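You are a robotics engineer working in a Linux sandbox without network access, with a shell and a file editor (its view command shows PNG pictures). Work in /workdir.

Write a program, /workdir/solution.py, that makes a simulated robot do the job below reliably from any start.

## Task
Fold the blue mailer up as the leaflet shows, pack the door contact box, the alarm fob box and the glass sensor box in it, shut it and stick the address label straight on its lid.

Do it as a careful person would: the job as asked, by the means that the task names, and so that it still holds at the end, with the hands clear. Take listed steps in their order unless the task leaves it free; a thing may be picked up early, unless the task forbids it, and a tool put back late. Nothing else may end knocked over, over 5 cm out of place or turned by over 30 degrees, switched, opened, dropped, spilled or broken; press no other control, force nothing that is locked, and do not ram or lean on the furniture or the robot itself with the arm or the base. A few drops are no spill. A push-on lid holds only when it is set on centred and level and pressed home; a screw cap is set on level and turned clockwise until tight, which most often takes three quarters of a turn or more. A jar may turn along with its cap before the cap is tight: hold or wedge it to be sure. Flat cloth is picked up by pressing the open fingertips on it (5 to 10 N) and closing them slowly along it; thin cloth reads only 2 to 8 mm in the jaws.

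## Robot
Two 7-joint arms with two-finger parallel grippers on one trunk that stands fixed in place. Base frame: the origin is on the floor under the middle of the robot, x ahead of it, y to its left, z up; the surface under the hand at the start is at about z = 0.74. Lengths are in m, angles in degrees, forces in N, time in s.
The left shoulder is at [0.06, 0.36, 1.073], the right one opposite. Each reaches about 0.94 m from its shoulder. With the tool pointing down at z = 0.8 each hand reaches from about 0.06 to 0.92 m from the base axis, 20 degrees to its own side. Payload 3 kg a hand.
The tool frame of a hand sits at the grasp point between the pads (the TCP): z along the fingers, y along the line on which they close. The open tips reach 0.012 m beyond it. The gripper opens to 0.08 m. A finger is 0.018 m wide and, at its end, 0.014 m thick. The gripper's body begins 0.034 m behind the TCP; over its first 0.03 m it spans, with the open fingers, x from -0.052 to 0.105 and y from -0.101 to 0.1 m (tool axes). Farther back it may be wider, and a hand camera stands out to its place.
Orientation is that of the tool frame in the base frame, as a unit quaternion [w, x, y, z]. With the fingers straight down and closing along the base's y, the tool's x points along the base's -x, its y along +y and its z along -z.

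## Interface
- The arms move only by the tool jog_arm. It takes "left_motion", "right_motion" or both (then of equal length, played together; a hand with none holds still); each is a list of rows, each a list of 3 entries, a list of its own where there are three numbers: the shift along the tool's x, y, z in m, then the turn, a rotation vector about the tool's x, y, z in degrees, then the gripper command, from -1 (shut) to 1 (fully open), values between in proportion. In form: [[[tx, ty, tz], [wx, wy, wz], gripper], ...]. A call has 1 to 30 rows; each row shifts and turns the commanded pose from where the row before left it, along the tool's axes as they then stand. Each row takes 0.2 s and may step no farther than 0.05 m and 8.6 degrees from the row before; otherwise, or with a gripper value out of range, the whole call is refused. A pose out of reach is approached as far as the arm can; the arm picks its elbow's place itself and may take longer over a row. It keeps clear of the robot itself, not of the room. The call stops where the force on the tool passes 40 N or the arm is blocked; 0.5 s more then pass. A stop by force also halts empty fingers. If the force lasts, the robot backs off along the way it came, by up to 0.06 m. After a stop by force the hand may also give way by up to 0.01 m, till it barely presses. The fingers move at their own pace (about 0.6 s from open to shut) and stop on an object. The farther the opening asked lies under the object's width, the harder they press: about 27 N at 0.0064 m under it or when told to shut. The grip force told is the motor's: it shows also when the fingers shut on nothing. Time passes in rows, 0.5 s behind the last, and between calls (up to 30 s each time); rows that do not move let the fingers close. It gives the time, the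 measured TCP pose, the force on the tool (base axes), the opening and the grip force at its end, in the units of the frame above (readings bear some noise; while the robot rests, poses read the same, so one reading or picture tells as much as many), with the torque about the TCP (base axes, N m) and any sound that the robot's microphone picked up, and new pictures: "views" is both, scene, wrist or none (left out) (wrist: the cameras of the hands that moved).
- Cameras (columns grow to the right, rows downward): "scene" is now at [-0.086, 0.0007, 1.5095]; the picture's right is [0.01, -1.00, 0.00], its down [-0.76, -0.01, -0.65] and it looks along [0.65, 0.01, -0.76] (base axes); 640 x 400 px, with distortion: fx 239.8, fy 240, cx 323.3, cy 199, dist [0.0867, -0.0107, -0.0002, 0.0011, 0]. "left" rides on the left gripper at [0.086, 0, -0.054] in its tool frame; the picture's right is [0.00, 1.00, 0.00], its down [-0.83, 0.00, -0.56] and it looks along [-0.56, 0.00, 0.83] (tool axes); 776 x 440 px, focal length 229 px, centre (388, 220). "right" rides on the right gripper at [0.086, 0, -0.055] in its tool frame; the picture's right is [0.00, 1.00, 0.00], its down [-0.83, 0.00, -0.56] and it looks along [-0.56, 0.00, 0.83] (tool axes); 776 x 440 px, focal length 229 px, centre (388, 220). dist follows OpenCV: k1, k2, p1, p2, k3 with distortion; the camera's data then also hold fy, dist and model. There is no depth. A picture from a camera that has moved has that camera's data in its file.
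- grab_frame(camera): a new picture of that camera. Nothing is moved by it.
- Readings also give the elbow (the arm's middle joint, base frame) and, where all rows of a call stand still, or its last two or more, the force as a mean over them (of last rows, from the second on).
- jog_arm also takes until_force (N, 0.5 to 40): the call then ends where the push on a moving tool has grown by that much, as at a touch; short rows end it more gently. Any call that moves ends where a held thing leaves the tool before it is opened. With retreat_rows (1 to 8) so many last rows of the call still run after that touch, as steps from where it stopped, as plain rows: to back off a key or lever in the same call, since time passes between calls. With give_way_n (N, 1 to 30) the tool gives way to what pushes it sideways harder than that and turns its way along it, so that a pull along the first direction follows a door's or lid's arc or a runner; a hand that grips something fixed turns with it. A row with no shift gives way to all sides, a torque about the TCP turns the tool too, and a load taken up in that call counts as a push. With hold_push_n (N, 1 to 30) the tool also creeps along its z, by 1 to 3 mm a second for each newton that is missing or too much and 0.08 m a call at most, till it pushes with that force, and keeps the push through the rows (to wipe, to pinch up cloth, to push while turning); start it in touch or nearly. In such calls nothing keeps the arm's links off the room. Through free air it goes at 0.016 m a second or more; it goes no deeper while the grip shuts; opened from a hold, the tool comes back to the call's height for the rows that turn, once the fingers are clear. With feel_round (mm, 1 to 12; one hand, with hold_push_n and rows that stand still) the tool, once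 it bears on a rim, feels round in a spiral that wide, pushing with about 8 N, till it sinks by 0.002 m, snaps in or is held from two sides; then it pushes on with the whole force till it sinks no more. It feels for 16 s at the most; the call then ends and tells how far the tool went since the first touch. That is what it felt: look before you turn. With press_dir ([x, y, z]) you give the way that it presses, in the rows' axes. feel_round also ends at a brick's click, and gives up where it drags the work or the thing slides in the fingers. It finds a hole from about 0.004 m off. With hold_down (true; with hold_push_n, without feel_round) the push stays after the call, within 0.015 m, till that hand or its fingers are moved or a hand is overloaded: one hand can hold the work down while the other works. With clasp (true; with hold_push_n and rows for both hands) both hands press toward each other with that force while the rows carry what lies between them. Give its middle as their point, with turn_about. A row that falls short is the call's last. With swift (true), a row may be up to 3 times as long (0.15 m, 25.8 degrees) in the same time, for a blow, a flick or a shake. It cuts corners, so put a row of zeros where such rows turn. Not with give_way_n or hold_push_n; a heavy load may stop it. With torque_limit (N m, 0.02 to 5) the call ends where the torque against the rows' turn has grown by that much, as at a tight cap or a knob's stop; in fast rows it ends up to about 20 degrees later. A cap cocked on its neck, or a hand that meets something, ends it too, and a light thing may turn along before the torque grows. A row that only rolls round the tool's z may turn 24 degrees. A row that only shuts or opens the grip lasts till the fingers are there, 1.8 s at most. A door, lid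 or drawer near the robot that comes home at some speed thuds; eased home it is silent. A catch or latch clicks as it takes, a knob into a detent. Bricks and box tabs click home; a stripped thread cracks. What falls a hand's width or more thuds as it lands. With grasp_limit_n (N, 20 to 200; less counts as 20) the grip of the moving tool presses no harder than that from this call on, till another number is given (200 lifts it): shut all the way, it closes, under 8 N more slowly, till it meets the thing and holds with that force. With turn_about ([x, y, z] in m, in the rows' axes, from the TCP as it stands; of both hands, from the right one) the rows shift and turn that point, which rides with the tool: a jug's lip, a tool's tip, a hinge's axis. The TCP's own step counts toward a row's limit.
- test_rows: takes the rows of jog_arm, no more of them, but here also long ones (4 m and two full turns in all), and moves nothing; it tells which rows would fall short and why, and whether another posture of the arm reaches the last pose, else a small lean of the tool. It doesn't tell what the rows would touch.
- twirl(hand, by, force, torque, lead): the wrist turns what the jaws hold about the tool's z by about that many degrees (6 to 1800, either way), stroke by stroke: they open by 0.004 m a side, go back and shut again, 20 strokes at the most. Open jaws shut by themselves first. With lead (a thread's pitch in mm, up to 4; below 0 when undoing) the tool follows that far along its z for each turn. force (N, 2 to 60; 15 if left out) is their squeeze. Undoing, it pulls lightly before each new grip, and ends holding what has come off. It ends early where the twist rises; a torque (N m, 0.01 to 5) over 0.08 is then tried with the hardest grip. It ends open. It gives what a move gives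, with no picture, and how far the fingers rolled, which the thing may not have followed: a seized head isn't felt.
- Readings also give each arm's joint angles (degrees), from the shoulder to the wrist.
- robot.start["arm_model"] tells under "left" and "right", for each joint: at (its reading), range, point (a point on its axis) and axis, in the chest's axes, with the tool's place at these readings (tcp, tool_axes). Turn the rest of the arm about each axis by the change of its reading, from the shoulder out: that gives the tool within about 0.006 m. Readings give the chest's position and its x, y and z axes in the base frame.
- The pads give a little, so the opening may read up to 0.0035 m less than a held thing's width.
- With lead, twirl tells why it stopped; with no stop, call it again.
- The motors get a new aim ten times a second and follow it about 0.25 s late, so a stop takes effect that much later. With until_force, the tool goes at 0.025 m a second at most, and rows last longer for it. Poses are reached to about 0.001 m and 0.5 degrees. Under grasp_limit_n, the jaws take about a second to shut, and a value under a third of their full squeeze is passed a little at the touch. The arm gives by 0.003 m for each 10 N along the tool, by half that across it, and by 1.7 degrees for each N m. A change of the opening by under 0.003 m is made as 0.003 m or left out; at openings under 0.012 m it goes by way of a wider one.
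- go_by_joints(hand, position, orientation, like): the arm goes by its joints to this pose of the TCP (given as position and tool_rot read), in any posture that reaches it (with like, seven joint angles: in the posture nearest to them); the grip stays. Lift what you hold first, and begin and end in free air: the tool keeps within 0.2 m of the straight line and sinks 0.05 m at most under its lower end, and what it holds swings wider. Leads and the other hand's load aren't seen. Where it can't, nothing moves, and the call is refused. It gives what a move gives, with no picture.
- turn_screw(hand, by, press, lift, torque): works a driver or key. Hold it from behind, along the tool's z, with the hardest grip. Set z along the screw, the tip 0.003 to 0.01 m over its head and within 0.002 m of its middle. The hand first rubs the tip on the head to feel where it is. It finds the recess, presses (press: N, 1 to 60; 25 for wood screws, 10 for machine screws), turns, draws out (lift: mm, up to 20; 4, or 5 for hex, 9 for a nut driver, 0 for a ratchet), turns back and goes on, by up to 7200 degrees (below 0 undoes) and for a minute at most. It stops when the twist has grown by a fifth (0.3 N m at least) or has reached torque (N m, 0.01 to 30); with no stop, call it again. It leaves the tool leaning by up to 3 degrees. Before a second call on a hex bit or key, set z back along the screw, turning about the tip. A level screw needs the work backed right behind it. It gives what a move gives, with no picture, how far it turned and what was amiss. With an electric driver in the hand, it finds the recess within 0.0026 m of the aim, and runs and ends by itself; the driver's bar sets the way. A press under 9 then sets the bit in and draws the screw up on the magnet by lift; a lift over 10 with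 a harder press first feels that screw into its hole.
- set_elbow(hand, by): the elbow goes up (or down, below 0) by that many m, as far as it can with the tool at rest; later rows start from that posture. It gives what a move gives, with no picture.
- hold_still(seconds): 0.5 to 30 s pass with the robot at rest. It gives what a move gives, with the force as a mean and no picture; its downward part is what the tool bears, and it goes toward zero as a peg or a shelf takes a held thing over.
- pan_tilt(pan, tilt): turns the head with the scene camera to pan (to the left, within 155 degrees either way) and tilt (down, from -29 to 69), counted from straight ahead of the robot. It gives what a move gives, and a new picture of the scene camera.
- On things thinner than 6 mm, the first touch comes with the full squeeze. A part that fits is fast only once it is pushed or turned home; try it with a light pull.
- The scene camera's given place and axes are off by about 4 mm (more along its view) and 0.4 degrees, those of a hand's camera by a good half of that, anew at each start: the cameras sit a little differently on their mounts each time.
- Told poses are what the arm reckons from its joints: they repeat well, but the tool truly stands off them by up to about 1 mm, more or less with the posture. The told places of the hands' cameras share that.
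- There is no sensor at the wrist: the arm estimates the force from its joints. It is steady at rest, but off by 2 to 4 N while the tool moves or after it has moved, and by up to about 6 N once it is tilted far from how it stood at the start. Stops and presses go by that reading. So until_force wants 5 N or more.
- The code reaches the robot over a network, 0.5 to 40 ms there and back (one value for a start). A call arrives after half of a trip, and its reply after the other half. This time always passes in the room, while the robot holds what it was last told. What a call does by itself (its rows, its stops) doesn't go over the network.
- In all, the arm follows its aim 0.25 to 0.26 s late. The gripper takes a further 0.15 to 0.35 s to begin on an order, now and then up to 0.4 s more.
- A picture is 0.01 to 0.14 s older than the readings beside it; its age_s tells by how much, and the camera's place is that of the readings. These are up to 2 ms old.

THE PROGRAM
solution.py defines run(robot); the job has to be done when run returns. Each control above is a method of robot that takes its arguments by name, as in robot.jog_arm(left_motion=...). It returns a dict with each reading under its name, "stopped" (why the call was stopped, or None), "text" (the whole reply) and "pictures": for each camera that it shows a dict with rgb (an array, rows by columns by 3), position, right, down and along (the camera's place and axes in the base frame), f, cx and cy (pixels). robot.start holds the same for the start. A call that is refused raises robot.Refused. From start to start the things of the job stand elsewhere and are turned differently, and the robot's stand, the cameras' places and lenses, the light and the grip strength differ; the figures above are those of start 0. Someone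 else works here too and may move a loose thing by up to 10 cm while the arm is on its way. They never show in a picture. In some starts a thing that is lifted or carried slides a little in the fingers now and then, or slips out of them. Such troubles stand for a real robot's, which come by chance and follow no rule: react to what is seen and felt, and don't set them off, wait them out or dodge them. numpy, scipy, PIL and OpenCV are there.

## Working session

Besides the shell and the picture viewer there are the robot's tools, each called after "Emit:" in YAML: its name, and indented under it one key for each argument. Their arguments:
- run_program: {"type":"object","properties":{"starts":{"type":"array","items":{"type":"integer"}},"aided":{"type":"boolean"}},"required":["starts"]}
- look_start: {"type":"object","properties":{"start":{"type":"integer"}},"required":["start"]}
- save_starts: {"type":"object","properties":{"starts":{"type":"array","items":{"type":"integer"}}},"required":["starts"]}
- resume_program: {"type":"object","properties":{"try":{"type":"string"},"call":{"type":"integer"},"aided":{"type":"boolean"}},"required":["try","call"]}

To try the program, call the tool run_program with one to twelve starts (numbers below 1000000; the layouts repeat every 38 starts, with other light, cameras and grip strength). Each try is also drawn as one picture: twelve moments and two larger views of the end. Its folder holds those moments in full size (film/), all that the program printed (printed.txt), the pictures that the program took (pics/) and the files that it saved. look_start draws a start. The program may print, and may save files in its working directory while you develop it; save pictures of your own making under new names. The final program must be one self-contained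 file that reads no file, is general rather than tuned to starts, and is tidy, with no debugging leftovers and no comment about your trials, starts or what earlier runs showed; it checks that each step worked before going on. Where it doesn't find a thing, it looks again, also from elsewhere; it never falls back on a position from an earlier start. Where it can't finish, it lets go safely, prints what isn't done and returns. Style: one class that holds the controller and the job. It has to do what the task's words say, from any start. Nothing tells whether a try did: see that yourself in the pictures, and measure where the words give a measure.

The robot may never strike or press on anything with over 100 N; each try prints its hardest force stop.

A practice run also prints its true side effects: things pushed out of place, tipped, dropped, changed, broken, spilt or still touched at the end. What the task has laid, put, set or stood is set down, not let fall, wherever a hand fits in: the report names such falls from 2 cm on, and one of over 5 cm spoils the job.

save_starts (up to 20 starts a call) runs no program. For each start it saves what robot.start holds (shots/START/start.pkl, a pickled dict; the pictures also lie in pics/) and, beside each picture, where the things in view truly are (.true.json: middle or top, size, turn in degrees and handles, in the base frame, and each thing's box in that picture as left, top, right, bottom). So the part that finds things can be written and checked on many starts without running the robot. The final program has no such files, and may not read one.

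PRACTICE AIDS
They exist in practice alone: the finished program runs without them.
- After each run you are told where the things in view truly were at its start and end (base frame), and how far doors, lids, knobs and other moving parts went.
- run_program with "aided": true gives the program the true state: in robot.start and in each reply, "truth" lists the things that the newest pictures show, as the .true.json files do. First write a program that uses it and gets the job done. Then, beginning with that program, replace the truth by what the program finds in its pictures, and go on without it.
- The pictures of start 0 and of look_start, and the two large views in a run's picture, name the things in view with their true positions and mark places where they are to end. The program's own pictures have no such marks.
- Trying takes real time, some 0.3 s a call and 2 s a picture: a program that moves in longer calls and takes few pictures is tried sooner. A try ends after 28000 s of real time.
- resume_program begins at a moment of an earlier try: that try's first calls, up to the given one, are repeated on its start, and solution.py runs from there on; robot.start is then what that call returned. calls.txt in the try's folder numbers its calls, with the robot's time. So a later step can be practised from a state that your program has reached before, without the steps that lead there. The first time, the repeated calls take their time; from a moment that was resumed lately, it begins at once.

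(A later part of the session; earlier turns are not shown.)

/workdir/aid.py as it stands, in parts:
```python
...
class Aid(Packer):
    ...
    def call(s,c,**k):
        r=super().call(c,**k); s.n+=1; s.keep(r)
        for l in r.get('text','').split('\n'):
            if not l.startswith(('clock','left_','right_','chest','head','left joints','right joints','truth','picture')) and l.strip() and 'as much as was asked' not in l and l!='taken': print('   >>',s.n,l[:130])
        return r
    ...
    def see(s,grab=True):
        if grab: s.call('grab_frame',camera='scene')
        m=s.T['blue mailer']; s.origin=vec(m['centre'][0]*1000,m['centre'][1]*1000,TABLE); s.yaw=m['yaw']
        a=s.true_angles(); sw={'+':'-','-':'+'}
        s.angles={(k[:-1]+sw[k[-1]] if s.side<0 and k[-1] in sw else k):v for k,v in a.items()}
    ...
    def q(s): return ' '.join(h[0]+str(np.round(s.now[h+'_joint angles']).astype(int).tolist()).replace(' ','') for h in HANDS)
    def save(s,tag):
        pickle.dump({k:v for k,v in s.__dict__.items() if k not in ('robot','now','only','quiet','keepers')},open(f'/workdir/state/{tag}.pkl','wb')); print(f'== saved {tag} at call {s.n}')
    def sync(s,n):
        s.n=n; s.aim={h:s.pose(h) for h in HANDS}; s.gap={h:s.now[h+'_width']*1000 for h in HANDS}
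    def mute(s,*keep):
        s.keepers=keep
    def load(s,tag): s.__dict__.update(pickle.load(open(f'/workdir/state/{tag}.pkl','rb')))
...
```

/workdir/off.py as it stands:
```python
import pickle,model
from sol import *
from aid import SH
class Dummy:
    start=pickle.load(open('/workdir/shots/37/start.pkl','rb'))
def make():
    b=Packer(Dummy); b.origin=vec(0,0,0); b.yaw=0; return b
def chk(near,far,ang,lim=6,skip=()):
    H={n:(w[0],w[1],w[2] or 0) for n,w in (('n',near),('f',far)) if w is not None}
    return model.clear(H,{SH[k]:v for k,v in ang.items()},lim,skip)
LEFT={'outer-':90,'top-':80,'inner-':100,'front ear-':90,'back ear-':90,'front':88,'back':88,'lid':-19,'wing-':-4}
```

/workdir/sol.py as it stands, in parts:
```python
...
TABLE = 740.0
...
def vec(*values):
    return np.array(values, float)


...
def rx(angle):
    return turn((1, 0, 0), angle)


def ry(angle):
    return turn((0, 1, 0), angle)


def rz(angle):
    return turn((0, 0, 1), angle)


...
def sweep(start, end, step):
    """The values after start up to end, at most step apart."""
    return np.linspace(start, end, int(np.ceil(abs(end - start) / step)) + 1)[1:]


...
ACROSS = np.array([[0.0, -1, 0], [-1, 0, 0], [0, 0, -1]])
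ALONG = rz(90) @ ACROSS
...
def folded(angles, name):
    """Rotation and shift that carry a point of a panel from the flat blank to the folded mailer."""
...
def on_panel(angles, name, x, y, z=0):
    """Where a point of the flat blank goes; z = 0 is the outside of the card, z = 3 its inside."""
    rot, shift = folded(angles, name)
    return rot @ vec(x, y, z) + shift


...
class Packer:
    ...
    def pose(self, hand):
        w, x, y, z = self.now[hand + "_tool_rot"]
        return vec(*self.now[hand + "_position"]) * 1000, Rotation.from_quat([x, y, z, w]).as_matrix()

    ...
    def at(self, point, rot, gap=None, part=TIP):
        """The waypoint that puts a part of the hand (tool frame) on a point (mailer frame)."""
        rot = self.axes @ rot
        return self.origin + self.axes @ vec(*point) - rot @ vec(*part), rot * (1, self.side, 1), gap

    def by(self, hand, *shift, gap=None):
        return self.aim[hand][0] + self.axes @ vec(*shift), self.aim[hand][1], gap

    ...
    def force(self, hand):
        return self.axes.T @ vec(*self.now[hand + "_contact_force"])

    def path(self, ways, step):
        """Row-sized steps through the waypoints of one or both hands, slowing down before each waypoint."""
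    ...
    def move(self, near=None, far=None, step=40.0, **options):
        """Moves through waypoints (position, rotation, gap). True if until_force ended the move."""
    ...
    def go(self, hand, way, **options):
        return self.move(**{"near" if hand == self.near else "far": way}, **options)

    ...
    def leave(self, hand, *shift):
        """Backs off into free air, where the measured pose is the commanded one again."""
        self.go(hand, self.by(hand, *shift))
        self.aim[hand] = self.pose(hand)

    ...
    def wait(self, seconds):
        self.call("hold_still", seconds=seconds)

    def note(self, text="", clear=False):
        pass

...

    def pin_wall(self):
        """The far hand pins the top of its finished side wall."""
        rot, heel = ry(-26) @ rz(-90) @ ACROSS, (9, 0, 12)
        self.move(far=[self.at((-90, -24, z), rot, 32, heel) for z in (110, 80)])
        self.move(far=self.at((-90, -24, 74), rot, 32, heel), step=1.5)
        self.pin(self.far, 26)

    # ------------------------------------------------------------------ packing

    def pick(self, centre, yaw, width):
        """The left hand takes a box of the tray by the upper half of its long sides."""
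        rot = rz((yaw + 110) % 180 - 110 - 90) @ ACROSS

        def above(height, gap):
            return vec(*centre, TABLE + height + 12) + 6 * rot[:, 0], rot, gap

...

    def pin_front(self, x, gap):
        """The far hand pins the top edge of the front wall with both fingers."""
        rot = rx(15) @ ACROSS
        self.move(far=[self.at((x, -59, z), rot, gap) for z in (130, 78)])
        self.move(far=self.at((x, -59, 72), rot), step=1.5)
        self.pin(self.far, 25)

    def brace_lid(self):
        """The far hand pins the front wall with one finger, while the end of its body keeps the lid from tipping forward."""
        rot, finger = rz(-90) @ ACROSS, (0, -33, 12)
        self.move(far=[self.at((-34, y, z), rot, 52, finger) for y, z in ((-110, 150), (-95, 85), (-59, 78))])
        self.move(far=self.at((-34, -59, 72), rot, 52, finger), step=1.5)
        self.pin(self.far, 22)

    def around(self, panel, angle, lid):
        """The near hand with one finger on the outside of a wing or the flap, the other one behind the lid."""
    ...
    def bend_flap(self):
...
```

Emit:
resume_program:
  try: "055_start37"
  call: 278
  aided: true

```text
start 37: the program ran to its end; ended at 684 s after 22 calls; force stops 0; side effects: post box front is still touched; post box lid is still touched; post box flap is still touched; picture: runs/056_start37/film.png
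truly, at the start (base frame, m): blue mailer middle [0.575, -0.014, 0.741], turned -118.0 degrees; door contact box middle [0.558, 0.391, 0.753], turned 24.0 degrees; blue mailer inside top [0.578, -0.016, 0.743], turned -118.0 degrees; alarm fob box middle [0.522, 0.46, 0.752], turned 27.0 degrees; glass sensor box middle [0.487, 0.53, 0.753], turned 30.0 degrees; address label middle [0.544, -0.32, 0.815], turned -125.0 degrees; yellow pick tray middle [0.522, 0.46, 0.746], turned 27.0 degrees; blue mailer right outer wall middle [0.514, -0.128, 0.741], turned to -0.0 degrees (shut 90.0, open 0.0); blue mailer right wall top middle [0.496, -0.162, 0.741], turned to 0.0 degrees (shut 90.0, open 0.0); blue mailer right front ear middle [0.438, -0.073, 0.741], turned to -0.0 degrees (shut 90.0, open 0.0); blue mailer right inner wall middle [0.478, -0.196, 0.741], turned to 0.0 degrees (shut 90.0, open 0.0); blue mailer right back ear middle [0.602, -0.161, 0.741], turned to 0.0 degrees (shut 90.0, open 0.0); blue mailer front wall middle [0.492, 0.03, 0.741], turned to 0.0 degrees (shut 90.0, open 0.0); blue mailer back wall middle [0.658, -0.059, 0.741], turned to -0.0 degrees (shut 90.0, open 0.0); blue mailer right lid wing middle [0.689, -0.198, 0.741], turned to 0.0 degrees (shut 90.0, open 0.0); blue mailer left front ear middle [0.547, 0.132, 0.741], turned to -0.0 degrees (shut 90.0, open 0.0)
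truly, at the end (base frame, m): blue mailer middle [0.49, 0.04, 0.741], turned -90.0 degrees; door contact box middle [0.493, 0.091, 0.752], turned 0.0 degrees; blue mailer inside top [0.494, 0.04, 0.743], turned -90.0 degrees; alarm fob box middle [0.495, -0.008, 0.751], turned 0.0 degrees; glass sensor box middle [0.494, 0.045, 0.752], turned 0.0 degrees; address label middle [0.544, -0.32, 0.815], turned -125.0 degrees; blue mailer tuck flap middle [0.587, 0.04, 0.888], turned to 160.0 degrees (shut 90.0, open 0.0); blue mailer lid middle [0.581, 0.04, 0.86], turned to -35.1 degrees (shut 90.0, open 0.0); blue mailer left lid wing middle [0.559, 0.122, 0.875], turned to 89.0 degrees (shut 90.0, open 0.0); blue mailer front wall middle [0.432, 0.041, 0.777], turned to 90.7 degrees (shut 90.0, open 0.0); blue mailer right front ear middle [0.458, -0.05, 0.775], turned to 89.6 degrees (shut 90.0, open 0.0); blue mailer right wall top middle [0.49, -0.05, 0.813], turned to 77.6 degrees (shut 90.0, open 0.0); blue mailer right inner wall middle [0.49, -0.046, 0.779], turned to 101.7 degrees (shut 90.0, open 0.0); blue mailer right outer wall middle [0.49, -0.053, 0.777], turned to 89.7 degrees (shut 90.0, open 0.0); blue mailer back wall middle [0.549, 0.04, 0.777], turned to 90.8 degrees (shut 90.0, open 0.0); blue mailer right lid wing middle [0.559, -0.047, 0.875], turned to 80.5 degrees (shut 90.0, open 0.0)
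truly, parts that move: blue mailer right outer wall turns from 90 (shut) to 0 (open) degrees: -0 at the start, -0 to 89.7 on the way, 89.7 at the end; blue mailer right wall top turns from 90 (shut) to 0 (open) degrees: 0 at the start, 0 to 77.7 on the way, 77.6 at the end; blue mailer right front ear turns from 90 (shut) to 0 (open) degrees: -0 at the start, -0 to 89.6 on the way, 89.6 at the end; blue mailer right inner wall turns from 90 (shut) to 0 (open) degrees: 0 at the start, 0 to 101.7 on the way, 101.7 at the end; blue mailer right back ear turns from 90 (shut) to 0 (open) degrees: 0 at the start, 0 to 0 on the way, 0 at the end; blue mailer front wall turns from 90 (shut) to 0 (open) degrees: 0 at the start, 0 to 91.1 on the way, 90.7 at the end; blue mailer back wall turns from 90 (shut) to 0 (open) degrees: -0 at the start, -0 to 90.8 on the way, 90.8 at the end; blue mailer right lid wing turns from 90 (shut) to 0 (open) degrees: 0 at the start, 0 to 157.8 on the way, 80.5 at the end
pin c283 [F91 B90 L-22 Rw80 Lw89?] M[-1 -1 1]+0/0 l[229.3 85.8 259.7] f[-1 1 -3] w62 r[-47.6 -58.3 73] f[-7 -3 24] w45
   ~ r.tip+/F -0, r.tip-/F -0, r.tip-/Rt 3, r.tip-/Ri 3 l[14,4,-18,128,53,65,-35] r[157,-44,-115,134,-85,46,104]
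above c284 [F91 B90 L-22 Rw80 Lw89?] M[-1 -1 1]+0/0 l[119.9 130 328.4] f[2 0 -1] w62 r[-47.5 -58.2 73] f[-7 -3 26] w45
   ~ r.tip+/F -0, r.tip-/F -0, r.tip-/Rt 3, r.tip-/Ri 3 l[26,8,-6,107,1,65,-71] r[157,-44,-115,134,-85,46,104]
pinch c286 [F91 B90 L-26 Rw80 Lw89] M[-1 -1 1]+0/0 l[39.7 122.4 204] f[1 1 2] w3 r[-47.4 -58.1 73] f[-7 -2 26] w45
30 c287 [F91 B88 L-36 T27 Rw80 Lw89] M[-1 -1 1]+0/0 l[39.6 139.7 192.4] f[1 0 5] w3
70 c288 [F91 B87 L-57 T69 Rw80 Lw89] M[-1 -1 1]+0/0 l[39.5 155.4 161.1] f[0 0 4] w3 r[-47.3 -58.1 73] f[-7 -3 27] w45
110 c289 [F91 B88 L-68 T110 Rw80 Lw89] M[0 -1 1]+0/0 l[39.9 148.1 135.3] f[0 1 4] w3 r[-47.1 -57.9 73] f[-6 -2 25] w45
bent c293 [F91 B91 L-30? T56 Rw80 Lw89] M[0 -1 1]+0/0 l[40.1 56.2 256.8] f[0 0 0] w50 r[-46.8 -57.9 72.9] f[-4 -2 25] w45
end c294 [F91 B91 L-30? T56 Rw80 Lw89] M[0 0 1]+0/0 l[40.1 57.2 256.8] f[0 0 0] w50 r[-46.8 -56.9 72.9] f[-4 -2 25] w45
   ~ r.tip+/F -0, r.tip-/F -0, r.tip-/Rt 2, r.tip-/Ri 2, HANDS 13 body/wrist l[79,-2,-49,138,-47,23,-20] r[157,-44,-115,134,-85,46,104]
== saved flap1 at call 294
behind c295 [F91 B91 L-30 T56 Rw80 Lw89] M[0 0 1]+0/0 l[40.1 158.3 197.9] f[-1 0 1] w63 r[-46.8 -56.8 72.9] f[-3 -2 24] w45
   ~ r.tip+/F -0, r.tip-/F -0, r.tip-/Rt 2, r.tip-/Ri 2 l[24,50,-4,60,14,102,-71] r[157,-44,-115,134,-85,46,104]
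60 c296 [F91 B91 L-30 T56 Rw80 Lw89] M[0 0 1]+0/0 l[39.9 135 193.8] f[0 1 1] w63
90 c297 [F91 B91 L-29 T86 Rw80 Lw89] M[0 0 1]+0/0 l[39.9 112.5 175.6] f[2 2 2] w63 r[-46.7 -56.8 72.9] f[-3 -2 25] w45
120 c298 [F91 B91 L-31 T120 Rw80 Lw89] M[0 0 1]+0/0 l[40 102 160.3] f[2 3 3] w45
140 c299 [F91 B91 L-34 T140 Rw80 Lw89] M[0 0 1]+0/0 l[40.4 96.9 150.8] f[1 1 3] w28
160 c300 [F91 B91 L-35 T160 Rw80 Lw89] M[0 0 1]+0/0 l[40.2 97.7 141.3] f[0 2 4] w17 r[-46.7 -56.9 72.9] f[-3 -2 25] w45
== saved flap2 at call 300
```

```bash
cd /workdir; python - <<'E'
s=open('sol.py').read()
a=s.index('    def pin_wall(self):'); b=s.index('    # ------------------------------------------------------------------ packing')
s=s[:a]+'''    def pin_wall(self, lean=26, y=-24, gap=32):
        """The far hand, leaning outward, pins the top of its finished side wall."""
        rot, heel = ry(-lean) @ rz(-90) @ ACROSS, (9, 0, 12)
        self.move(far=[self.at((x, y, z), rot, gap, heel) for x, z in ((-140, 130), (-90, 82))])
        self.move(far=self.at((-90, y, 74), rot, gap, heel), step=1.5)
        self.pin(self.far, 26)

'''+s[b:]
a=s.index('    def pin_front(self'); b=s.index('    def brace_lid(self')
s=s[:a]+s[b:]
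s+='''
    def ridge(self, slope, flap, gap=None):
        """The near hand astride the flap's crease, with the lid at this slope and the flap squeezed to this angle."""
        angles = {"back": 90, "lid": 90 - slope, "flap": flap}
        rot = rx(np.interp(slope, [0, 33, 120], [6, 15, -22])) @ ALONG
        touch = on_panel(angles, "lid", 25, 244.6 - 36)
        if gap is None:
            normal = folded(angles, "flap")[0][:, 2]
            gap = (touch - on_panel(angles, "flap", 25, 244.6)) @ normal / abs(rot[:, 1] @ normal)
        return self.at(touch, rot, gap, (0, np.sign(rot[1, 1]) * gap / 2, 12))

    def tuck(self):
        def squeezed(slope):
            return self.ridge(slope, np.interp(slope, [33, 120], [122, 150]))

        self.move([squeezed(s) for s in sweep(122, 52, 5)])
        self.note("52", True)
        self.leave(self.far, -20, 0, 30)
        self.move(far=self.by(self.far, -60, 0, 60))
        self.note("left")
        self.move([squeezed(s) for s in sweep(52, 33, 3)])
        self.note("33")
        self.move([squeezed(s) for s in sweep(33, 22, 3)])
        self.note("22")
        self.move([self.ridge(22, 0, gap) for gap in (45, 55, 62)])
        self.note("open")
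        self.move([self.ridge(s, 0, 62) for s in sweep(22, 4, 2)])
        self.note("4")
        self.move(self.ridge(-4, 0, 62), step=0.6, until_force=18)
        self.note("home")
        self.wait(2)
        self.leave(self.near, 0, 0, 8)
        self.note("off")
        self.move(self.by(self.near, 0, 0, 80))
        self.note("shut")
'''
open('sol.py','w').write(s)
E
cat > t5.py <<'E'
from off import *
b=make(); A={**LEFT,'back':90,'outer+':90,'top+':80,'inner+':100,'front ear+':90,'back ear+':90,'wing+':89,'wing-':89}
pin=b.at((-90,-34,74),ry(-40)@rz(-90)@ACROSS,16,(9,0,12))
for e in (120,100,80,60,52,45,33,22):
    a=np.interp(e,[33,120],[122,150]); w=b.ridge(e,a); print(e,np.round(w[2]),chk(w,pin if e>44 else None,{**A,'lid':90-e,'flap':a},6,('f.tip+/Lo','f.tip-/Lo','/Lt','/Li','/Lf')))
E
python t5.py
cat > solution.py <<'E'
import sys; sys.path.insert(0,'/workdir')
from aid import *
@main
def run(b):
    b.load('wing2'); b.sync(278); b.only='F B L Rw Lw T'; b.mute('pin','bent','160','52','left','33','22','open','4','home','off','shut')
    b.leave(b.far,0,-20,30); b.move(b.at((230,86,260),ry(45)@ACROSS,60),[b.at((-34,-110,150),rz(-90)@ACROSS),b.at((-180,-90,160),rz(-90)@ACROSS)])
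    b.pin_wall(40,-34,16); b.note('pin',True)
    b.move(b.at((120,130,330),ALONG,60))
    b.bend_flap(); b.see()
    lid=b.angles['lid']; start=b.angles['flap']-20
    p,r,g=b.around('flap',start,lid); b.move([(p-d*r[:,2],r,g) for d in (50,0)])
    b.move([b.around('flap',k,lid) for k in sweep(start,160,6)]); b.note('160')
    b.save('flap2')
    b.tuck(); b.see(); b.wait(5); b.note('end'); b.save('shut')
E
```

```text
120 26.0 n.tip+/T 1, n.tip-/L -2, n.fin-/L 3, n.root-/L 4, n.root-/T 4, f.tip-/F 5
100 29.0 n.tip+/T 0, n.tip-/L 0, f.tip-/F 5
80 31.0 n.tip+/T 0, n.tip-/L 0, f.tip-/F 5
60 32.0 n.tip+/T 0, n.tip-/L 0, f.tip+/Lw -6, f.fin+/Lw 2, f.tip-/F 5
52 33.0 n.tip+/T 0, n.tip-/L 0, f.rear/L -0, f.rear/T 1, f.rear/Lw 4, f.tip+/Lw -6, f.fin+/Lw 2, f.tip-/F 5, f.tip-/Lw 2, f.fin-/Lw 5
45 33.0 n.tip+/T 0, n.tip-/L 0, f.rear/L 4, f.tip+/Lw -6, f.fin+/Lw 2, f.tip-/F 5, f.tip-/Lw -5
33 34.0 n.tip+/T 0, n.tip-/L 0
22 33.0 n.tip+/L 0, n.tip+/T 0, n.tip-/L 0
```

```bash
cd /workdir; sed -i 's/sweep(122, 52, 5)/sweep(122, 62, 5)/; s/sweep(52, 33, 3)/sweep(62, 33, 3)/' sol.py; sed -i 's/pin_wall(40,-34,16)/pin_wall(40,-40,6)/' solution.py
```

```text
(no output)
```

Emit:
resume_program:
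  try: "055_start37"
  call: 278
  aided: true

```text
start 37: the program ran to its end; ended at 717 s after 32 calls; force stops 0; side effects: none; picture: runs/057_start37/film.png
truly, at the start (base frame, m): blue mailer middle [0.575, -0.014, 0.741], turned -118.0 degrees; door contact box middle [0.558, 0.391, 0.753], turned 24.0 degrees; blue mailer inside top [0.578, -0.016, 0.743], turned -118.0 degrees; alarm fob box middle [0.522, 0.46, 0.752], turned 27.0 degrees; glass sensor box middle [0.487, 0.53, 0.753], turned 30.0 degrees; address label middle [0.544, -0.32, 0.815], turned -125.0 degrees; yellow pick tray middle [0.522, 0.46, 0.746], turned 27.0 degrees; blue mailer right outer wall middle [0.514, -0.128, 0.741], turned to -0.0 degrees (shut 90.0, open 0.0); blue mailer right wall top middle [0.496, -0.162, 0.741], turned to 0.0 degrees (shut 90.0, open 0.0); blue mailer right front ear middle [0.438, -0.073, 0.741], turned to -0.0 degrees (shut 90.0, open 0.0); blue mailer right inner wall middle [0.478, -0.196, 0.741], turned to 0.0 degrees (shut 90.0, open 0.0); blue mailer right back ear middle [0.602, -0.161, 0.741], turned to 0.0 degrees (shut 90.0, open 0.0); blue mailer front wall middle [0.492, 0.03, 0.741], turned to 0.0 degrees (shut 90.0, open 0.0); blue mailer back wall middle [0.658, -0.059, 0.741], turned to -0.0 degrees (shut 90.0, open 0.0); blue mailer right lid wing middle [0.689, -0.198, 0.741], turned to 0.0 degrees (shut 90.0, open 0.0); blue mailer left front ear middle [0.547, 0.132, 0.741], turned to -0.0 degrees (shut 90.0, open 0.0)
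truly, at the end (base frame, m): address label middle [0.544, -0.32, 0.815], turned -125.0 degrees; blue mailer tuck flap middle [0.42, 0.038, 0.834], turned to 106.3 degrees (shut 90.0, open 0.0); blue mailer lid middle [0.477, 0.04, 0.839], turned to 61.5 degrees (shut 90.0, open 0.0); blue mailer left lid wing middle [0.462, 0.122, 0.815], turned to 89.1 degrees (shut 90.0, open 0.0); blue mailer left wall top middle [0.467, 0.13, 0.812], turned to 93.1 degrees (shut 90.0, open 0.0); blue mailer right wall top middle [0.473, -0.051, 0.812], turned to 93.0 degrees (shut 90.0, open 0.0); blue mailer right lid wing middle [0.467, -0.043, 0.815], turned to 88.7 degrees (shut 90.0, open 0.0); blue mailer front wall middle [0.411, 0.037, 0.777], turned to 89.5 degrees (shut 90.0, open 0.0); blue mailer left front ear middle [0.434, 0.128, 0.776], turned to 89.5 degrees (shut 90.0, open 0.0); blue mailer left inner wall middle [0.467, 0.126, 0.777], turned to 86.3 degrees (shut 90.0, open 0.0); blue mailer left outer wall middle [0.467, 0.133, 0.777], turned to 89.6 degrees (shut 90.0, open 0.0); blue mailer right outer wall middle [0.473, -0.054, 0.777], turned to 89.6 degrees (shut 90.0, open 0.0); blue mailer right inner wall middle [0.473, -0.047, 0.777], turned to 86.4 degrees (shut 90.0, open 0.0); blue mailer back wall middle [0.528, 0.041, 0.777], turned to 91.1 degrees (shut 90.0, open 0.0); label feeder middle [0.575, -0.342, 0.777], turned -125.0 degrees; yellow pick tray middle [0.522, 0.46, 0.746], turned 27.0 degrees
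truly, parts that move: blue mailer right outer wall turns from 90 (shut) to 0 (open) degrees: -0 at the start, -0 to 90.4 on the way, 89.6 at the end; blue mailer right wall top turns from 90 (shut) to 0 (open) degrees: 0 at the start, 0 to 94.1 on the way, 93 at the end; blue mailer right front ear turns from 90 (shut) to 0 (open) degrees: -0 at the start, -0 to -0 on the way, -0 at the end; blue mailer right inner wall turns from 90 (shut) to 0 (open) degrees: 0 at the start, 0 to 101.7 on the way, 86.4 at the end; blue mailer right back ear turns from 90 (shut) to 0 (open) degrees: 0 at the start, 0 to 0 on the way, 0 at the end; blue mailer front wall turns from 90 (shut) to 0 (open) degrees: 0 at the start, 0 to 90.3 on the way, 89.5 at the end; blue mailer back wall turns from 90 (shut) to 0 (open) degrees: -0 at the start, -0 to 91.1 on the way, 91.1 at the end; blue mailer right lid wing turns from 90 (shut) to 0 (open) degrees: 0 at the start, 0 to 89 on the way, 88.7 at the end
pin c283 [F90 B90 L-22 Rw89 Lw89?] M[-1 -1 1]+0/0 l[229.8 85.7 260.2] f[-2 0 -3] w62 r[-82.2 -39.3 80.4] f[-5 -1 25] w6
   ~ r.tip+/F 3, r.tip+/Ro 3, r.tip+/Rt -0, r.tip+/Ri 0, r.tip+/Rf 3, r.tip-/Ro 3, r.tip-/Rt 0, r.tip-/Ri 0 l[14,4,-18,128,52,65,-34] r[131,-66,-118,139,-81,14,-17]
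bent c293 [F90 B90 L-30 T55 Rw89 Lw89] M[0 -1 1]+0/0 l[39.3 56.5 257.9] f[0 1 0] w50 r[-81.6 -39.2 79.4] f[-3 0 25] w6
160 c296 [F90 B90 L-33 T161 Rw89 Lw89] M[0 0 1]+0/0 l[40.4 96.9 140.6] f[0 2 4] w16 r[-81.5 -38.2 79.4] f[-3 0 27] w6
== saved flap2 at call 296
52 c297 [F90 B91 L23 T134 Rw88 Lw89] M[1 -2 2]+1/0 l[26.4 8.8 141.3] f[4 7 5] w33 r[-80.8 -38.5 79.4] f[-2 1 25] w6
   ~ l.tip+/L 0, l.tip-/T -0, r.tip+/F 3, r.tip+/Ro 3, r.tip+/Rt 0, r.tip+/Ri 1, r.tip+/Rf 2, r.tip-/Ro 3, r.tip-/Rt 0, r.tip-/Ri 1, r.tip-/Rf 4, r.tip-/Rw -2, r.fin-/Rw -1 l[84,18,-48,133,20,33,-70] r[131,-66,-118,138,-80,14,-18]
   >> 298 stopped in row 3 (left hand): the held thing left the tool; the commanded pose is now the measured one
left c300 [F90 B91 L19 T140 Rw84 Lw89] M[-2 -9 1]+3/0 l[24.8 7.3 140.7] f[0 0 1] w32 r[-162.3 -39.2 169.6] f[1 -1 -4] w6
33 c301 [F90 B91 L50 T140 Rw88 Lw89] M[-1 -12 1]+2/0 l[24.9 -23.1 111.4] f[2 -1 6] w33 r[-162.3 -39.1 169.5] f[1 0 -4] w6
22 c302 [F90 B91 L60 T147 Rw89 Lw89] M[-1 -12 1]+2/0 l[24.5 -29 101.6] f[2 -2 12] w34 r[-162.3 -39.2 169.6] f[1 -1 -4] w6
open c303 [F90 B91 L60 T107 Rw89 Lw89] M[-1 -18 1]+2/0 l[24.9 -43 95.3] f[0 1 3] w62 r[-162.3 -39 169.5] f[1 0 -4] w6
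4 c304 [F90 B91 L82 T97 Rw89 Lw89] M[-1 -19 1]+2/0 l[24.5 -49 76.3] f[2 0 12] w62 r[-162.4 -39.1 169.5] f[0 0 -4] w6
home c305 [F90 B91 L83 T96 Rw89 Lw89] M[-1 -20 1]+2/0 l[25 -48.9 76] f[1 0 5] w62 r[-162.2 -39 169.5] f[1 -1 -4] w6
off c307 [F90 B91 L76 T101 Rw89 Lw89] M[-1 -20 1]+2/0 l[25.4 -49.8 83.4] f[0 0 -2] w62 r[-162.3 -39 169.5] f[1 -1 -4] w6
shut c308 [F90 B91? L62 T106 Rw89 Lw89] M[-1 -20 1]+2/0 l[24.9 -49.7 163.4] f[1 -1 -1] w62 r[-162.4 -39 169.5] f[0 0 -4] w6
end c310 [F90 B91? L62 T106 Rw89 Lw89] M[0 0 1]+0/0 l[26.9 -28.6 163.5] f[1 -1 -1] w62 r[-160.5 -24.6 169.5] f[0 0 -3] w6
== saved shut at call 310
```

```bash
cd /workdir; cat > solution.py <<'E'
import sys; sys.path.insert(0,'/workdir')
from aid import *
@main
def run(b):
    b.load('shut'); b.sync(310); b.only='F B L Rw Lw T'
    b.move(b.at((0,-35,130),ACROSS,30)); b.move(b.at((0,-35,88),ACROSS,30),step=3)
    for z in (85,82,80,78,76,74,72,70,68):
        b.move([b.at((0,-35,z),ACROSS,30)]*3,step=.6); b.note(str(z))
        if b.force(b.near)[2]>30: break
    b.call('grab_frame',camera='left')
    b.leave(b.near,0,0,50); b.wait(3); b.see(); b.note('end'); b.save('shut2')
E
```

```text
(no output)
```

Emit:
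resume_program:
  try: "057_start37"
  call: 310
  aided: true

```text
start 37: the program ran to its end; ended at 745 s after 15 calls; force stops 0; side effects: none; picture: runs/058_start37/film.png
truly, at the start (base frame, m): blue mailer middle [0.575, -0.014, 0.741], turned -118.0 degrees; door contact box middle [0.558, 0.391, 0.753], turned 24.0 degrees; blue mailer inside top [0.578, -0.016, 0.743], turned -118.0 degrees; alarm fob box middle [0.522, 0.46, 0.752], turned 27.0 degrees; glass sensor box middle [0.487, 0.53, 0.753], turned 30.0 degrees; address label middle [0.544, -0.32, 0.815], turned -125.0 degrees; yellow pick tray middle [0.522, 0.46, 0.746], turned 27.0 degrees; blue mailer right outer wall middle [0.514, -0.128, 0.741], turned to -0.0 degrees (shut 90.0, open 0.0); blue mailer right wall top middle [0.496, -0.162, 0.741], turned to 0.0 degrees (shut 90.0, open 0.0); blue mailer right front ear middle [0.438, -0.073, 0.741], turned to -0.0 degrees (shut 90.0, open 0.0); blue mailer right inner wall middle [0.478, -0.196, 0.741], turned to 0.0 degrees (shut 90.0, open 0.0); blue mailer right back ear middle [0.602, -0.161, 0.741], turned to 0.0 degrees (shut 90.0, open 0.0); blue mailer front wall middle [0.492, 0.03, 0.741], turned to 0.0 degrees (shut 90.0, open 0.0); blue mailer back wall middle [0.658, -0.059, 0.741], turned to -0.0 degrees (shut 90.0, open 0.0); blue mailer right lid wing middle [0.689, -0.198, 0.741], turned to 0.0 degrees (shut 90.0, open 0.0); blue mailer left front ear middle [0.547, 0.132, 0.741], turned to -0.0 degrees (shut 90.0, open 0.0)
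truly, at the end (base frame, m): address label middle [0.544, -0.32, 0.815], turned -125.0 degrees; blue mailer lid middle [0.471, 0.039, 0.81], turned to 91.2 degrees (shut 90.0, open 0.0); blue mailer front wall middle [0.411, 0.037, 0.777], turned to 89.3 degrees (shut 90.0, open 0.0); blue mailer tuck flap middle [0.414, 0.037, 0.776], turned to 88.4 degrees (shut 90.0, open 0.0); blue mailer right wall top middle [0.474, -0.051, 0.812], turned to 93.0 degrees (shut 90.0, open 0.0); blue mailer left wall top middle [0.468, 0.129, 0.812], turned to 93.1 degrees (shut 90.0, open 0.0); blue mailer right lid wing middle [0.475, -0.043, 0.784], turned to 89.2 degrees (shut 90.0, open 0.0); blue mailer left lid wing middle [0.469, 0.122, 0.784], turned to 89.2 degrees (shut 90.0, open 0.0); blue mailer right front ear middle [0.441, -0.052, 0.776], turned to 89.5 degrees (shut 90.0, open 0.0); blue mailer left front ear middle [0.435, 0.128, 0.776], turned to 89.5 degrees (shut 90.0, open 0.0); blue mailer right inner wall middle [0.474, -0.047, 0.777], turned to 86.4 degrees (shut 90.0, open 0.0); blue mailer left inner wall middle [0.468, 0.126, 0.777], turned to 86.3 degrees (shut 90.0, open 0.0); blue mailer back wall middle [0.529, 0.041, 0.777], turned to 91.1 degrees (shut 90.0, open 0.0); blue mailer right outer wall middle [0.474, -0.054, 0.777], turned to 89.6 degrees (shut 90.0, open 0.0); blue mailer left outer wall middle [0.468, 0.133, 0.777], turned to 89.6 degrees (shut 90.0, open 0.0); label feeder middle [0.575, -0.342, 0.777], turned -125.0 degrees
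truly, parts that move: blue mailer right outer wall turns from 90 (shut) to 0 (open) degrees: -0 at the start, -0 to 90.4 on the way, 89.6 at the end; blue mailer right wall top turns from 90 (shut) to 0 (open) degrees: 0 at the start, 0 to 94.1 on the way, 93 at the end; blue mailer right front ear turns from 90 (shut) to 0 (open) degrees: -0 at the start, -0 to 89.5 on the way, 89.5 at the end; blue mailer right inner wall turns from 90 (shut) to 0 (open) degrees: 0 at the start, 0 to 101.7 on the way, 86.4 at the end; blue mailer right back ear turns from 90 (shut) to 0 (open) degrees: 0 at the start, 0 to 0 on the way, 0 at the end; blue mailer front wall turns from 90 (shut) to 0 (open) degrees: 0 at the start, 0 to 90.3 on the way, 89.3 at the end; blue mailer back wall turns from 90 (shut) to 0 (open) degrees: -0 at the start, -0 to 91.1 on the way, 91.1 at the end; blue mailer right lid wing turns from 90 (shut) to 0 (open) degrees: 0 at the start, 0 to 89.2 on the way, 89.2 at the end
85 c313 [F90 B91? L83 T96 Rw89 Lw89] M[0 1 1]+0/0 l[-0 -35.7 85.4] f[2 0 1] w29 r[-160.5 -24.4 169.5] f[0 -1 -3] w6
82 c314 [F90 B91? L84 T95 Rw89 Lw89] M[0 1 1]+0/0 l[-0.3 -34.9 82.7] f[1 2 2] w29
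80 c315 [F90 B91? L85 T94 Rw89 Lw89] M[0 1 1]+0/0 l[-0.1 -35.2 80.7] f[1 1 1] w29
78 c316 [F89 B91? L86 T93 Rw89 Lw89] M[0 1 1]+0/0 l[-0.1 -35.3 78.8] f[1 1 2] w29
76 c317 [F89 B91? L88 T92 Rw89 Lw89] M[0 1 1]+0/0 l[-0.2 -35.4 76.3] f[1 2 2] w29
74 c318 [F89 B91? L88 T91 Rw89 Lw89] M[0 1 1]+0/0 l[-0 -35.4 75.1] f[1 2 2] w29
72 c319 [F89 B91? L90 T90 Rw89 Lw89] M[0 1 1]+0/0 l[-0.2 -35.6 72.6] f[0 1 2] w29
70 c320 [F89 B91? L91 T88 Rw89 Lw89] M[0 1 1]+0/0 l[-0.2 -35.7 70.6] f[1 1 1] w29 r[-160.6 -24.4 169.5] f[0 0 -3] w6
68 c321 [F89 B91? L91 T88 Rw89 Lw89] M[0 1 1]+0/0 l[-0.2 -35.6 70.4] f[2 0 6] w29 r[-160.5 -24.5 169.5] f[0 0 -3] w6
end c325 [F89 B91? L91 T88 Rw89 Lw89] M[0 0 1]+0/0 l[0 -36.5 118.2] f[1 0 -1] w29 r[-160.5 -25.4 169.5] f[0 -1 -3] w6
== saved shut2 at call 325
```

```bash
cd /workdir; cat runs/058_start37/printed.txt | head; ls runs/058_start37/pics
```

```text
85 c313 [F90 B91? L83 T96 Rw89 Lw89] M[0 1 1]+0/0 l[-0 -35.7 85.4] f[2 0 1] w29 r[-160.5 -24.4 169.5] f[0 -1 -3] w6
82 c314 [F90 B91? L84 T95 Rw89 Lw89] M[0 1 1]+0/0 l[-0.3 -34.9 82.7] f[1 2 2] w29
80 c315 [F90 B91? L85 T94 Rw89 Lw89] M[0 1 1]+0/0 l[-0.1 -35.2 80.7] f[1 1 1] w29
78 c316 [F89 B91? L86 T93 Rw89 Lw89] M[0 1 1]+0/0 l[-0.1 -35.3 78.8] f[1 1 2] w29
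76 c317 [F89 B91? L88 T92 Rw89 Lw89] M[0 1 1]+0/0 l[-0.2 -35.4 76.3] f[1 2 2] w29
74 c318 [F89 B91? L88 T91 Rw89 Lw89] M[0 1 1]+0/0 l[-0 -35.4 75.1] f[1 2 2] w29
72 c319 [F89 B91? L90 T90 Rw89 Lw89] M[0 1 1]+0/0 l[-0.2 -35.6 72.6] f[0 1 2] w29
70 c320 [F89 B91? L91 T88 Rw89 Lw89] M[0 1 1]+0/0 l[-0.2 -35.7 70.6] f[1 1 1] w29 r[-160.6 -24.4 169.5] f[0 0 -3] w6
68 c321 [F89 B91? L91 T88 Rw89 Lw89] M[0 1 1]+0/0 l[-0.2 -35.6 70.4] f[2 0 6] w29 r[-160.5 -24.5 169.5] f[0 0 -3] w6
end c325 [F89 B91? L91 T88 Rw89 Lw89] M[0 0 1]+0/0 l[0 -36.5 118.2] f[1 0 -1] w29 r[-160.5 -25.4 169.5] f[0 -1 -3] w6
386_left.json
386_left.png
389_scene.json
389_scene.png
```

View /workdir/runs/058_start37/film.png

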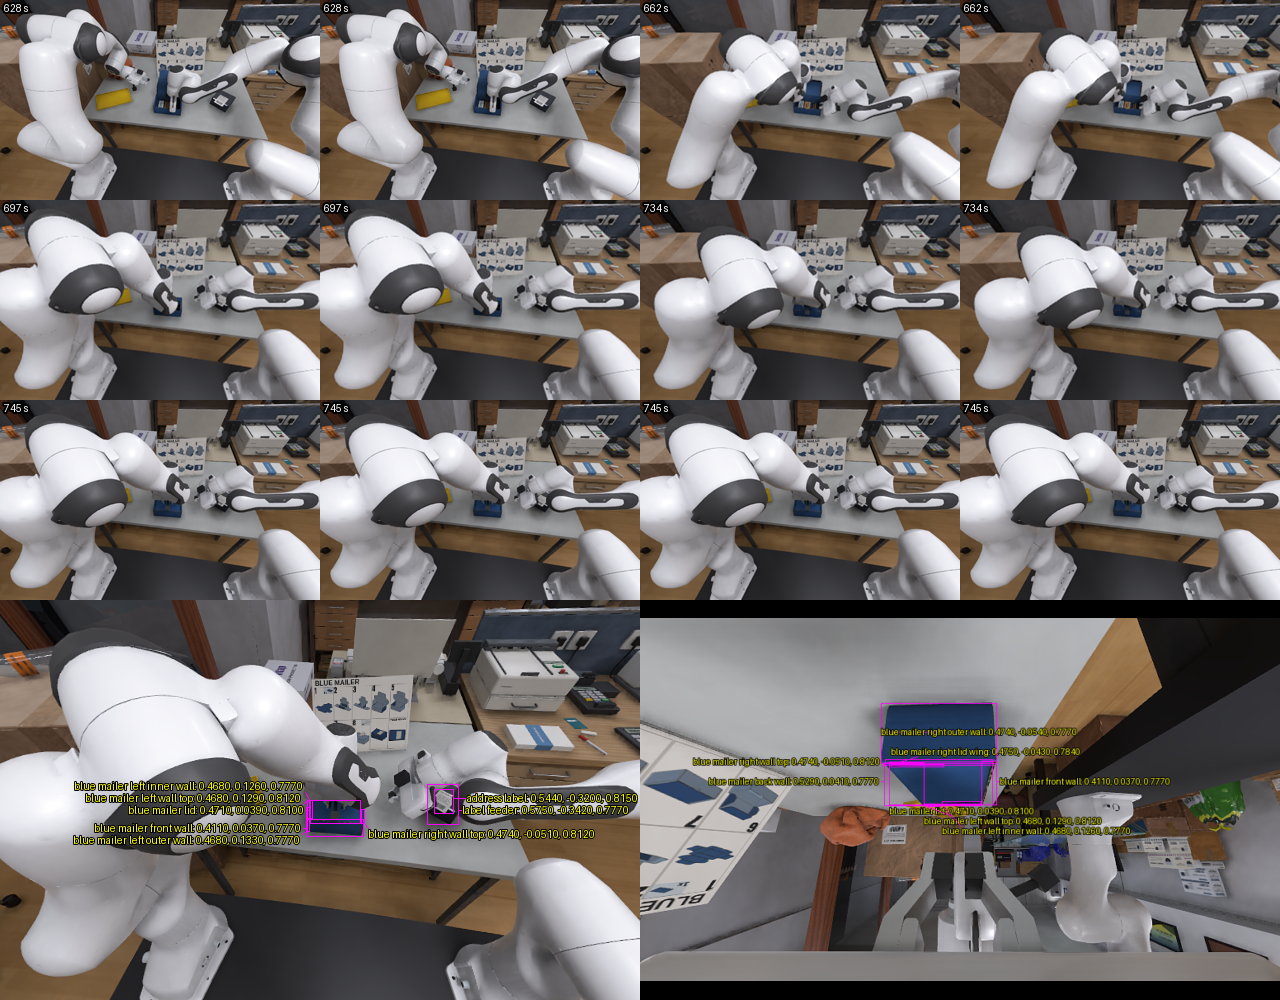

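```bash
cd /workdir; cat > solution.py <<'E'
import sys; sys.path.insert(0,'/workdir')
from aid import *
@main
def run(b):
    b.load('shut2'); b.sync(325); b.only='L'
    b.side=1
    b.go('left',[b.by('left',0,0,60),b.at((-220,-20,200),ACROSS,30)])
    b.go('right',b.at((200,-40,220),rz(90)@ACROSS,80))
    b.call('go_by_joints',hand='right',position=[.45,-.25,1.0],orientation=[0,0,1,0],like=[10,-5,0,130,0,55,10]); b.aim['right']=b.pose('right'); print(b.q())
    t=b.T['address label']; b.origin=vec(t['centre'][0]*1000,t['centre'][1]*1000,TABLE); b.yaw=t['yaw']
    b.save('label0')
    b.move(b.at((0,-20,130),ACROSS,80)); b.call('grab_frame',camera='right')
    b.move(b.at((0,-70,110),ACROSS,80)); b.call('grab_frame',camera='right')
    b.move([b.at((-40,-70,130),rz(-45)@ACROSS,80),b.at((-70,-50,120),rz(-90)@ACROSS,80),b.at((-90,-50,70),rz(-90)@ACROSS,80)]); b.call('grab_frame',camera='right')
    print(b.T['address label'],b.T['label feeder'],[k for k in b.T if 'blue' not in k])
E
```

```text
(no output)
```

Emit:
resume_program:
  try: "058_start37"
  call: 325
  aided: true

```text
start 37: the program ran to its end; ended at 763 s after 9 calls; force stops 0; side effects: none; picture: runs/059_start37/film.png
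truly, at the start (base frame, m): blue mailer middle [0.575, -0.014, 0.741], turned -118.0 degrees; door contact box middle [0.558, 0.391, 0.753], turned 24.0 degrees; blue mailer inside top [0.578, -0.016, 0.743], turned -118.0 degrees; alarm fob box middle [0.522, 0.46, 0.752], turned 27.0 degrees; glass sensor box middle [0.487, 0.53, 0.753], turned 30.0 degrees; address label middle [0.544, -0.32, 0.815], turned -125.0 degrees; yellow pick tray middle [0.522, 0.46, 0.746], turned 27.0 degrees; blue mailer right outer wall middle [0.514, -0.128, 0.741], turned to -0.0 degrees (shut 90.0, open 0.0); blue mailer right wall top middle [0.496, -0.162, 0.741], turned to 0.0 degrees (shut 90.0, open 0.0); blue mailer right front ear middle [0.438, -0.073, 0.741], turned to -0.0 degrees (shut 90.0, open 0.0); blue mailer right inner wall middle [0.478, -0.196, 0.741], turned to 0.0 degrees (shut 90.0, open 0.0); blue mailer right back ear middle [0.602, -0.161, 0.741], turned to 0.0 degrees (shut 90.0, open 0.0); blue mailer front wall middle [0.492, 0.03, 0.741], turned to 0.0 degrees (shut 90.0, open 0.0); blue mailer back wall middle [0.658, -0.059, 0.741], turned to -0.0 degrees (shut 90.0, open 0.0); blue mailer right lid wing middle [0.689, -0.198, 0.741], turned to 0.0 degrees (shut 90.0, open 0.0); blue mailer left front ear middle [0.547, 0.132, 0.741], turned to -0.0 degrees (shut 90.0, open 0.0)
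truly, at the end (base frame, m): blue mailer middle [0.471, 0.039, 0.741], turned -88.0 degrees; address label middle [0.544, -0.32, 0.815], turned -125.0 degrees; label feeder middle [0.575, -0.342, 0.777], turned -125.0 degrees; blue mailer right wall top middle [0.474, -0.051, 0.812], turned to 93.0 degrees (shut 90.0, open 0.0); blue mailer right outer wall middle [0.474, -0.054, 0.777], turned to 89.6 degrees (shut 90.0, open 0.0); blue mailer left wall top middle [0.468, 0.129, 0.812], turned to 93.1 degrees (shut 90.0, open 0.0); blue mailer right inner wall middle [0.474, -0.047, 0.777], turned to 86.4 degrees (shut 90.0, open 0.0); blue mailer left outer wall middle [0.468, 0.133, 0.777], turned to 89.6 degrees (shut 90.0, open 0.0); blue mailer left lid wing middle [0.469, 0.122, 0.784], turned to 89.2 degrees (shut 90.0, open 0.0); blue mailer left inner wall middle [0.468, 0.126, 0.777], turned to 86.3 degrees (shut 90.0, open 0.0); blue mailer lid middle [0.471, 0.039, 0.81], turned to 91.2 degrees (shut 90.0, open 0.0); blue mailer back wall middle [0.529, 0.041, 0.777], turned to 91.1 degrees (shut 90.0, open 0.0); blue mailer front wall middle [0.411, 0.037, 0.777], turned to 89.3 degrees (shut 90.0, open 0.0); blue mailer tuck flap middle [0.414, 0.037, 0.776], turned to 88.4 degrees (shut 90.0, open 0.0); yellow pick tray middle [0.522, 0.46, 0.746], turned 27.0 degrees; mailer leaflet middle [0.959, -0.02, 0.873], turned -79.0 degrees
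truly, parts that move: blue mailer right outer wall turns from 90 (shut) to 0 (open) degrees: -0 at the start, -0 to 89.6 on the way, 89.6 at the end; blue mailer right wall top turns from 90 (shut) to 0 (open) degrees: 0 at the start, 0 to 93 on the way, 93 at the end; blue mailer right front ear turns from 90 (shut) to 0 (open) degrees: -0 at the start, -0 to -0 on the way, -0 at the end; blue mailer right inner wall turns from 90 (shut) to 0 (open) degrees: 0 at the start, 0 to 86.4 on the way, 86.4 at the end; blue mailer right back ear turns from 90 (shut) to 0 (open) degrees: 0 at the start, 0 to 0 on the way, 0 at the end; blue mailer front wall turns from 90 (shut) to 0 (open) degrees: 0 at the start, 0 to 89.5 on the way, 89.3 at the end; blue mailer back wall turns from 90 (shut) to 0 (open) degrees: -0 at the start, -0 to 91.1 on the way, 91.1 at the end; blue mailer right lid wing turns from 90 (shut) to 0 (open) degrees: 0 at the start, 0 to 89.2 on the way, 89.2 at the end
l[141,24,-124,153,29,45,-5] r[-3,-20,19,150,8,49,10]
== saved label0 at call 328
{'name': 'address label', 'centre': [0.544, -0.32, 0.815], 'size': [0.06, 0.09, 0.0], 'yaw': -125.0, 'tilt': 0, 'foot_top_z': [0.814, 0.816]} {'name': 'label feeder', 'centre': [0.575, -0.342, 0.777], 'size': [0.12, 0.118, 0.075], 'yaw': -125.0, 'tilt': 0, 'foot_top_z': [0.74, 0.815]} ['door contact box', 'alarm fob box', 'glass sensor box', 'address label', 'yellow pick tray', 'label feeder', 'mailer leaflet']
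```

```bash
cd /workdir; ls runs/059_start37/pics; python -c "
from PIL import Image
import glob
f=sorted(glob.glob('runs/059_start37/pics/*right.png'))
ims=[Image.open(x).convert('RGB').crop((188,0,588,330)).resize((800,660),Image.LANCZOS) for x in f]
o=Image.new('RGB',(1600,1320))
for i,m in enumerate(ims): o.paste(m,(i%2*800,i//2*660))
o.resize((1300,1072),Image.LANCZOS).save('m0.png')"
```

```text
390_scene.json
390_scene.png
395_right.json
395_right.png
397_right.json
397_right.png
399_right.json
399_right.png
```

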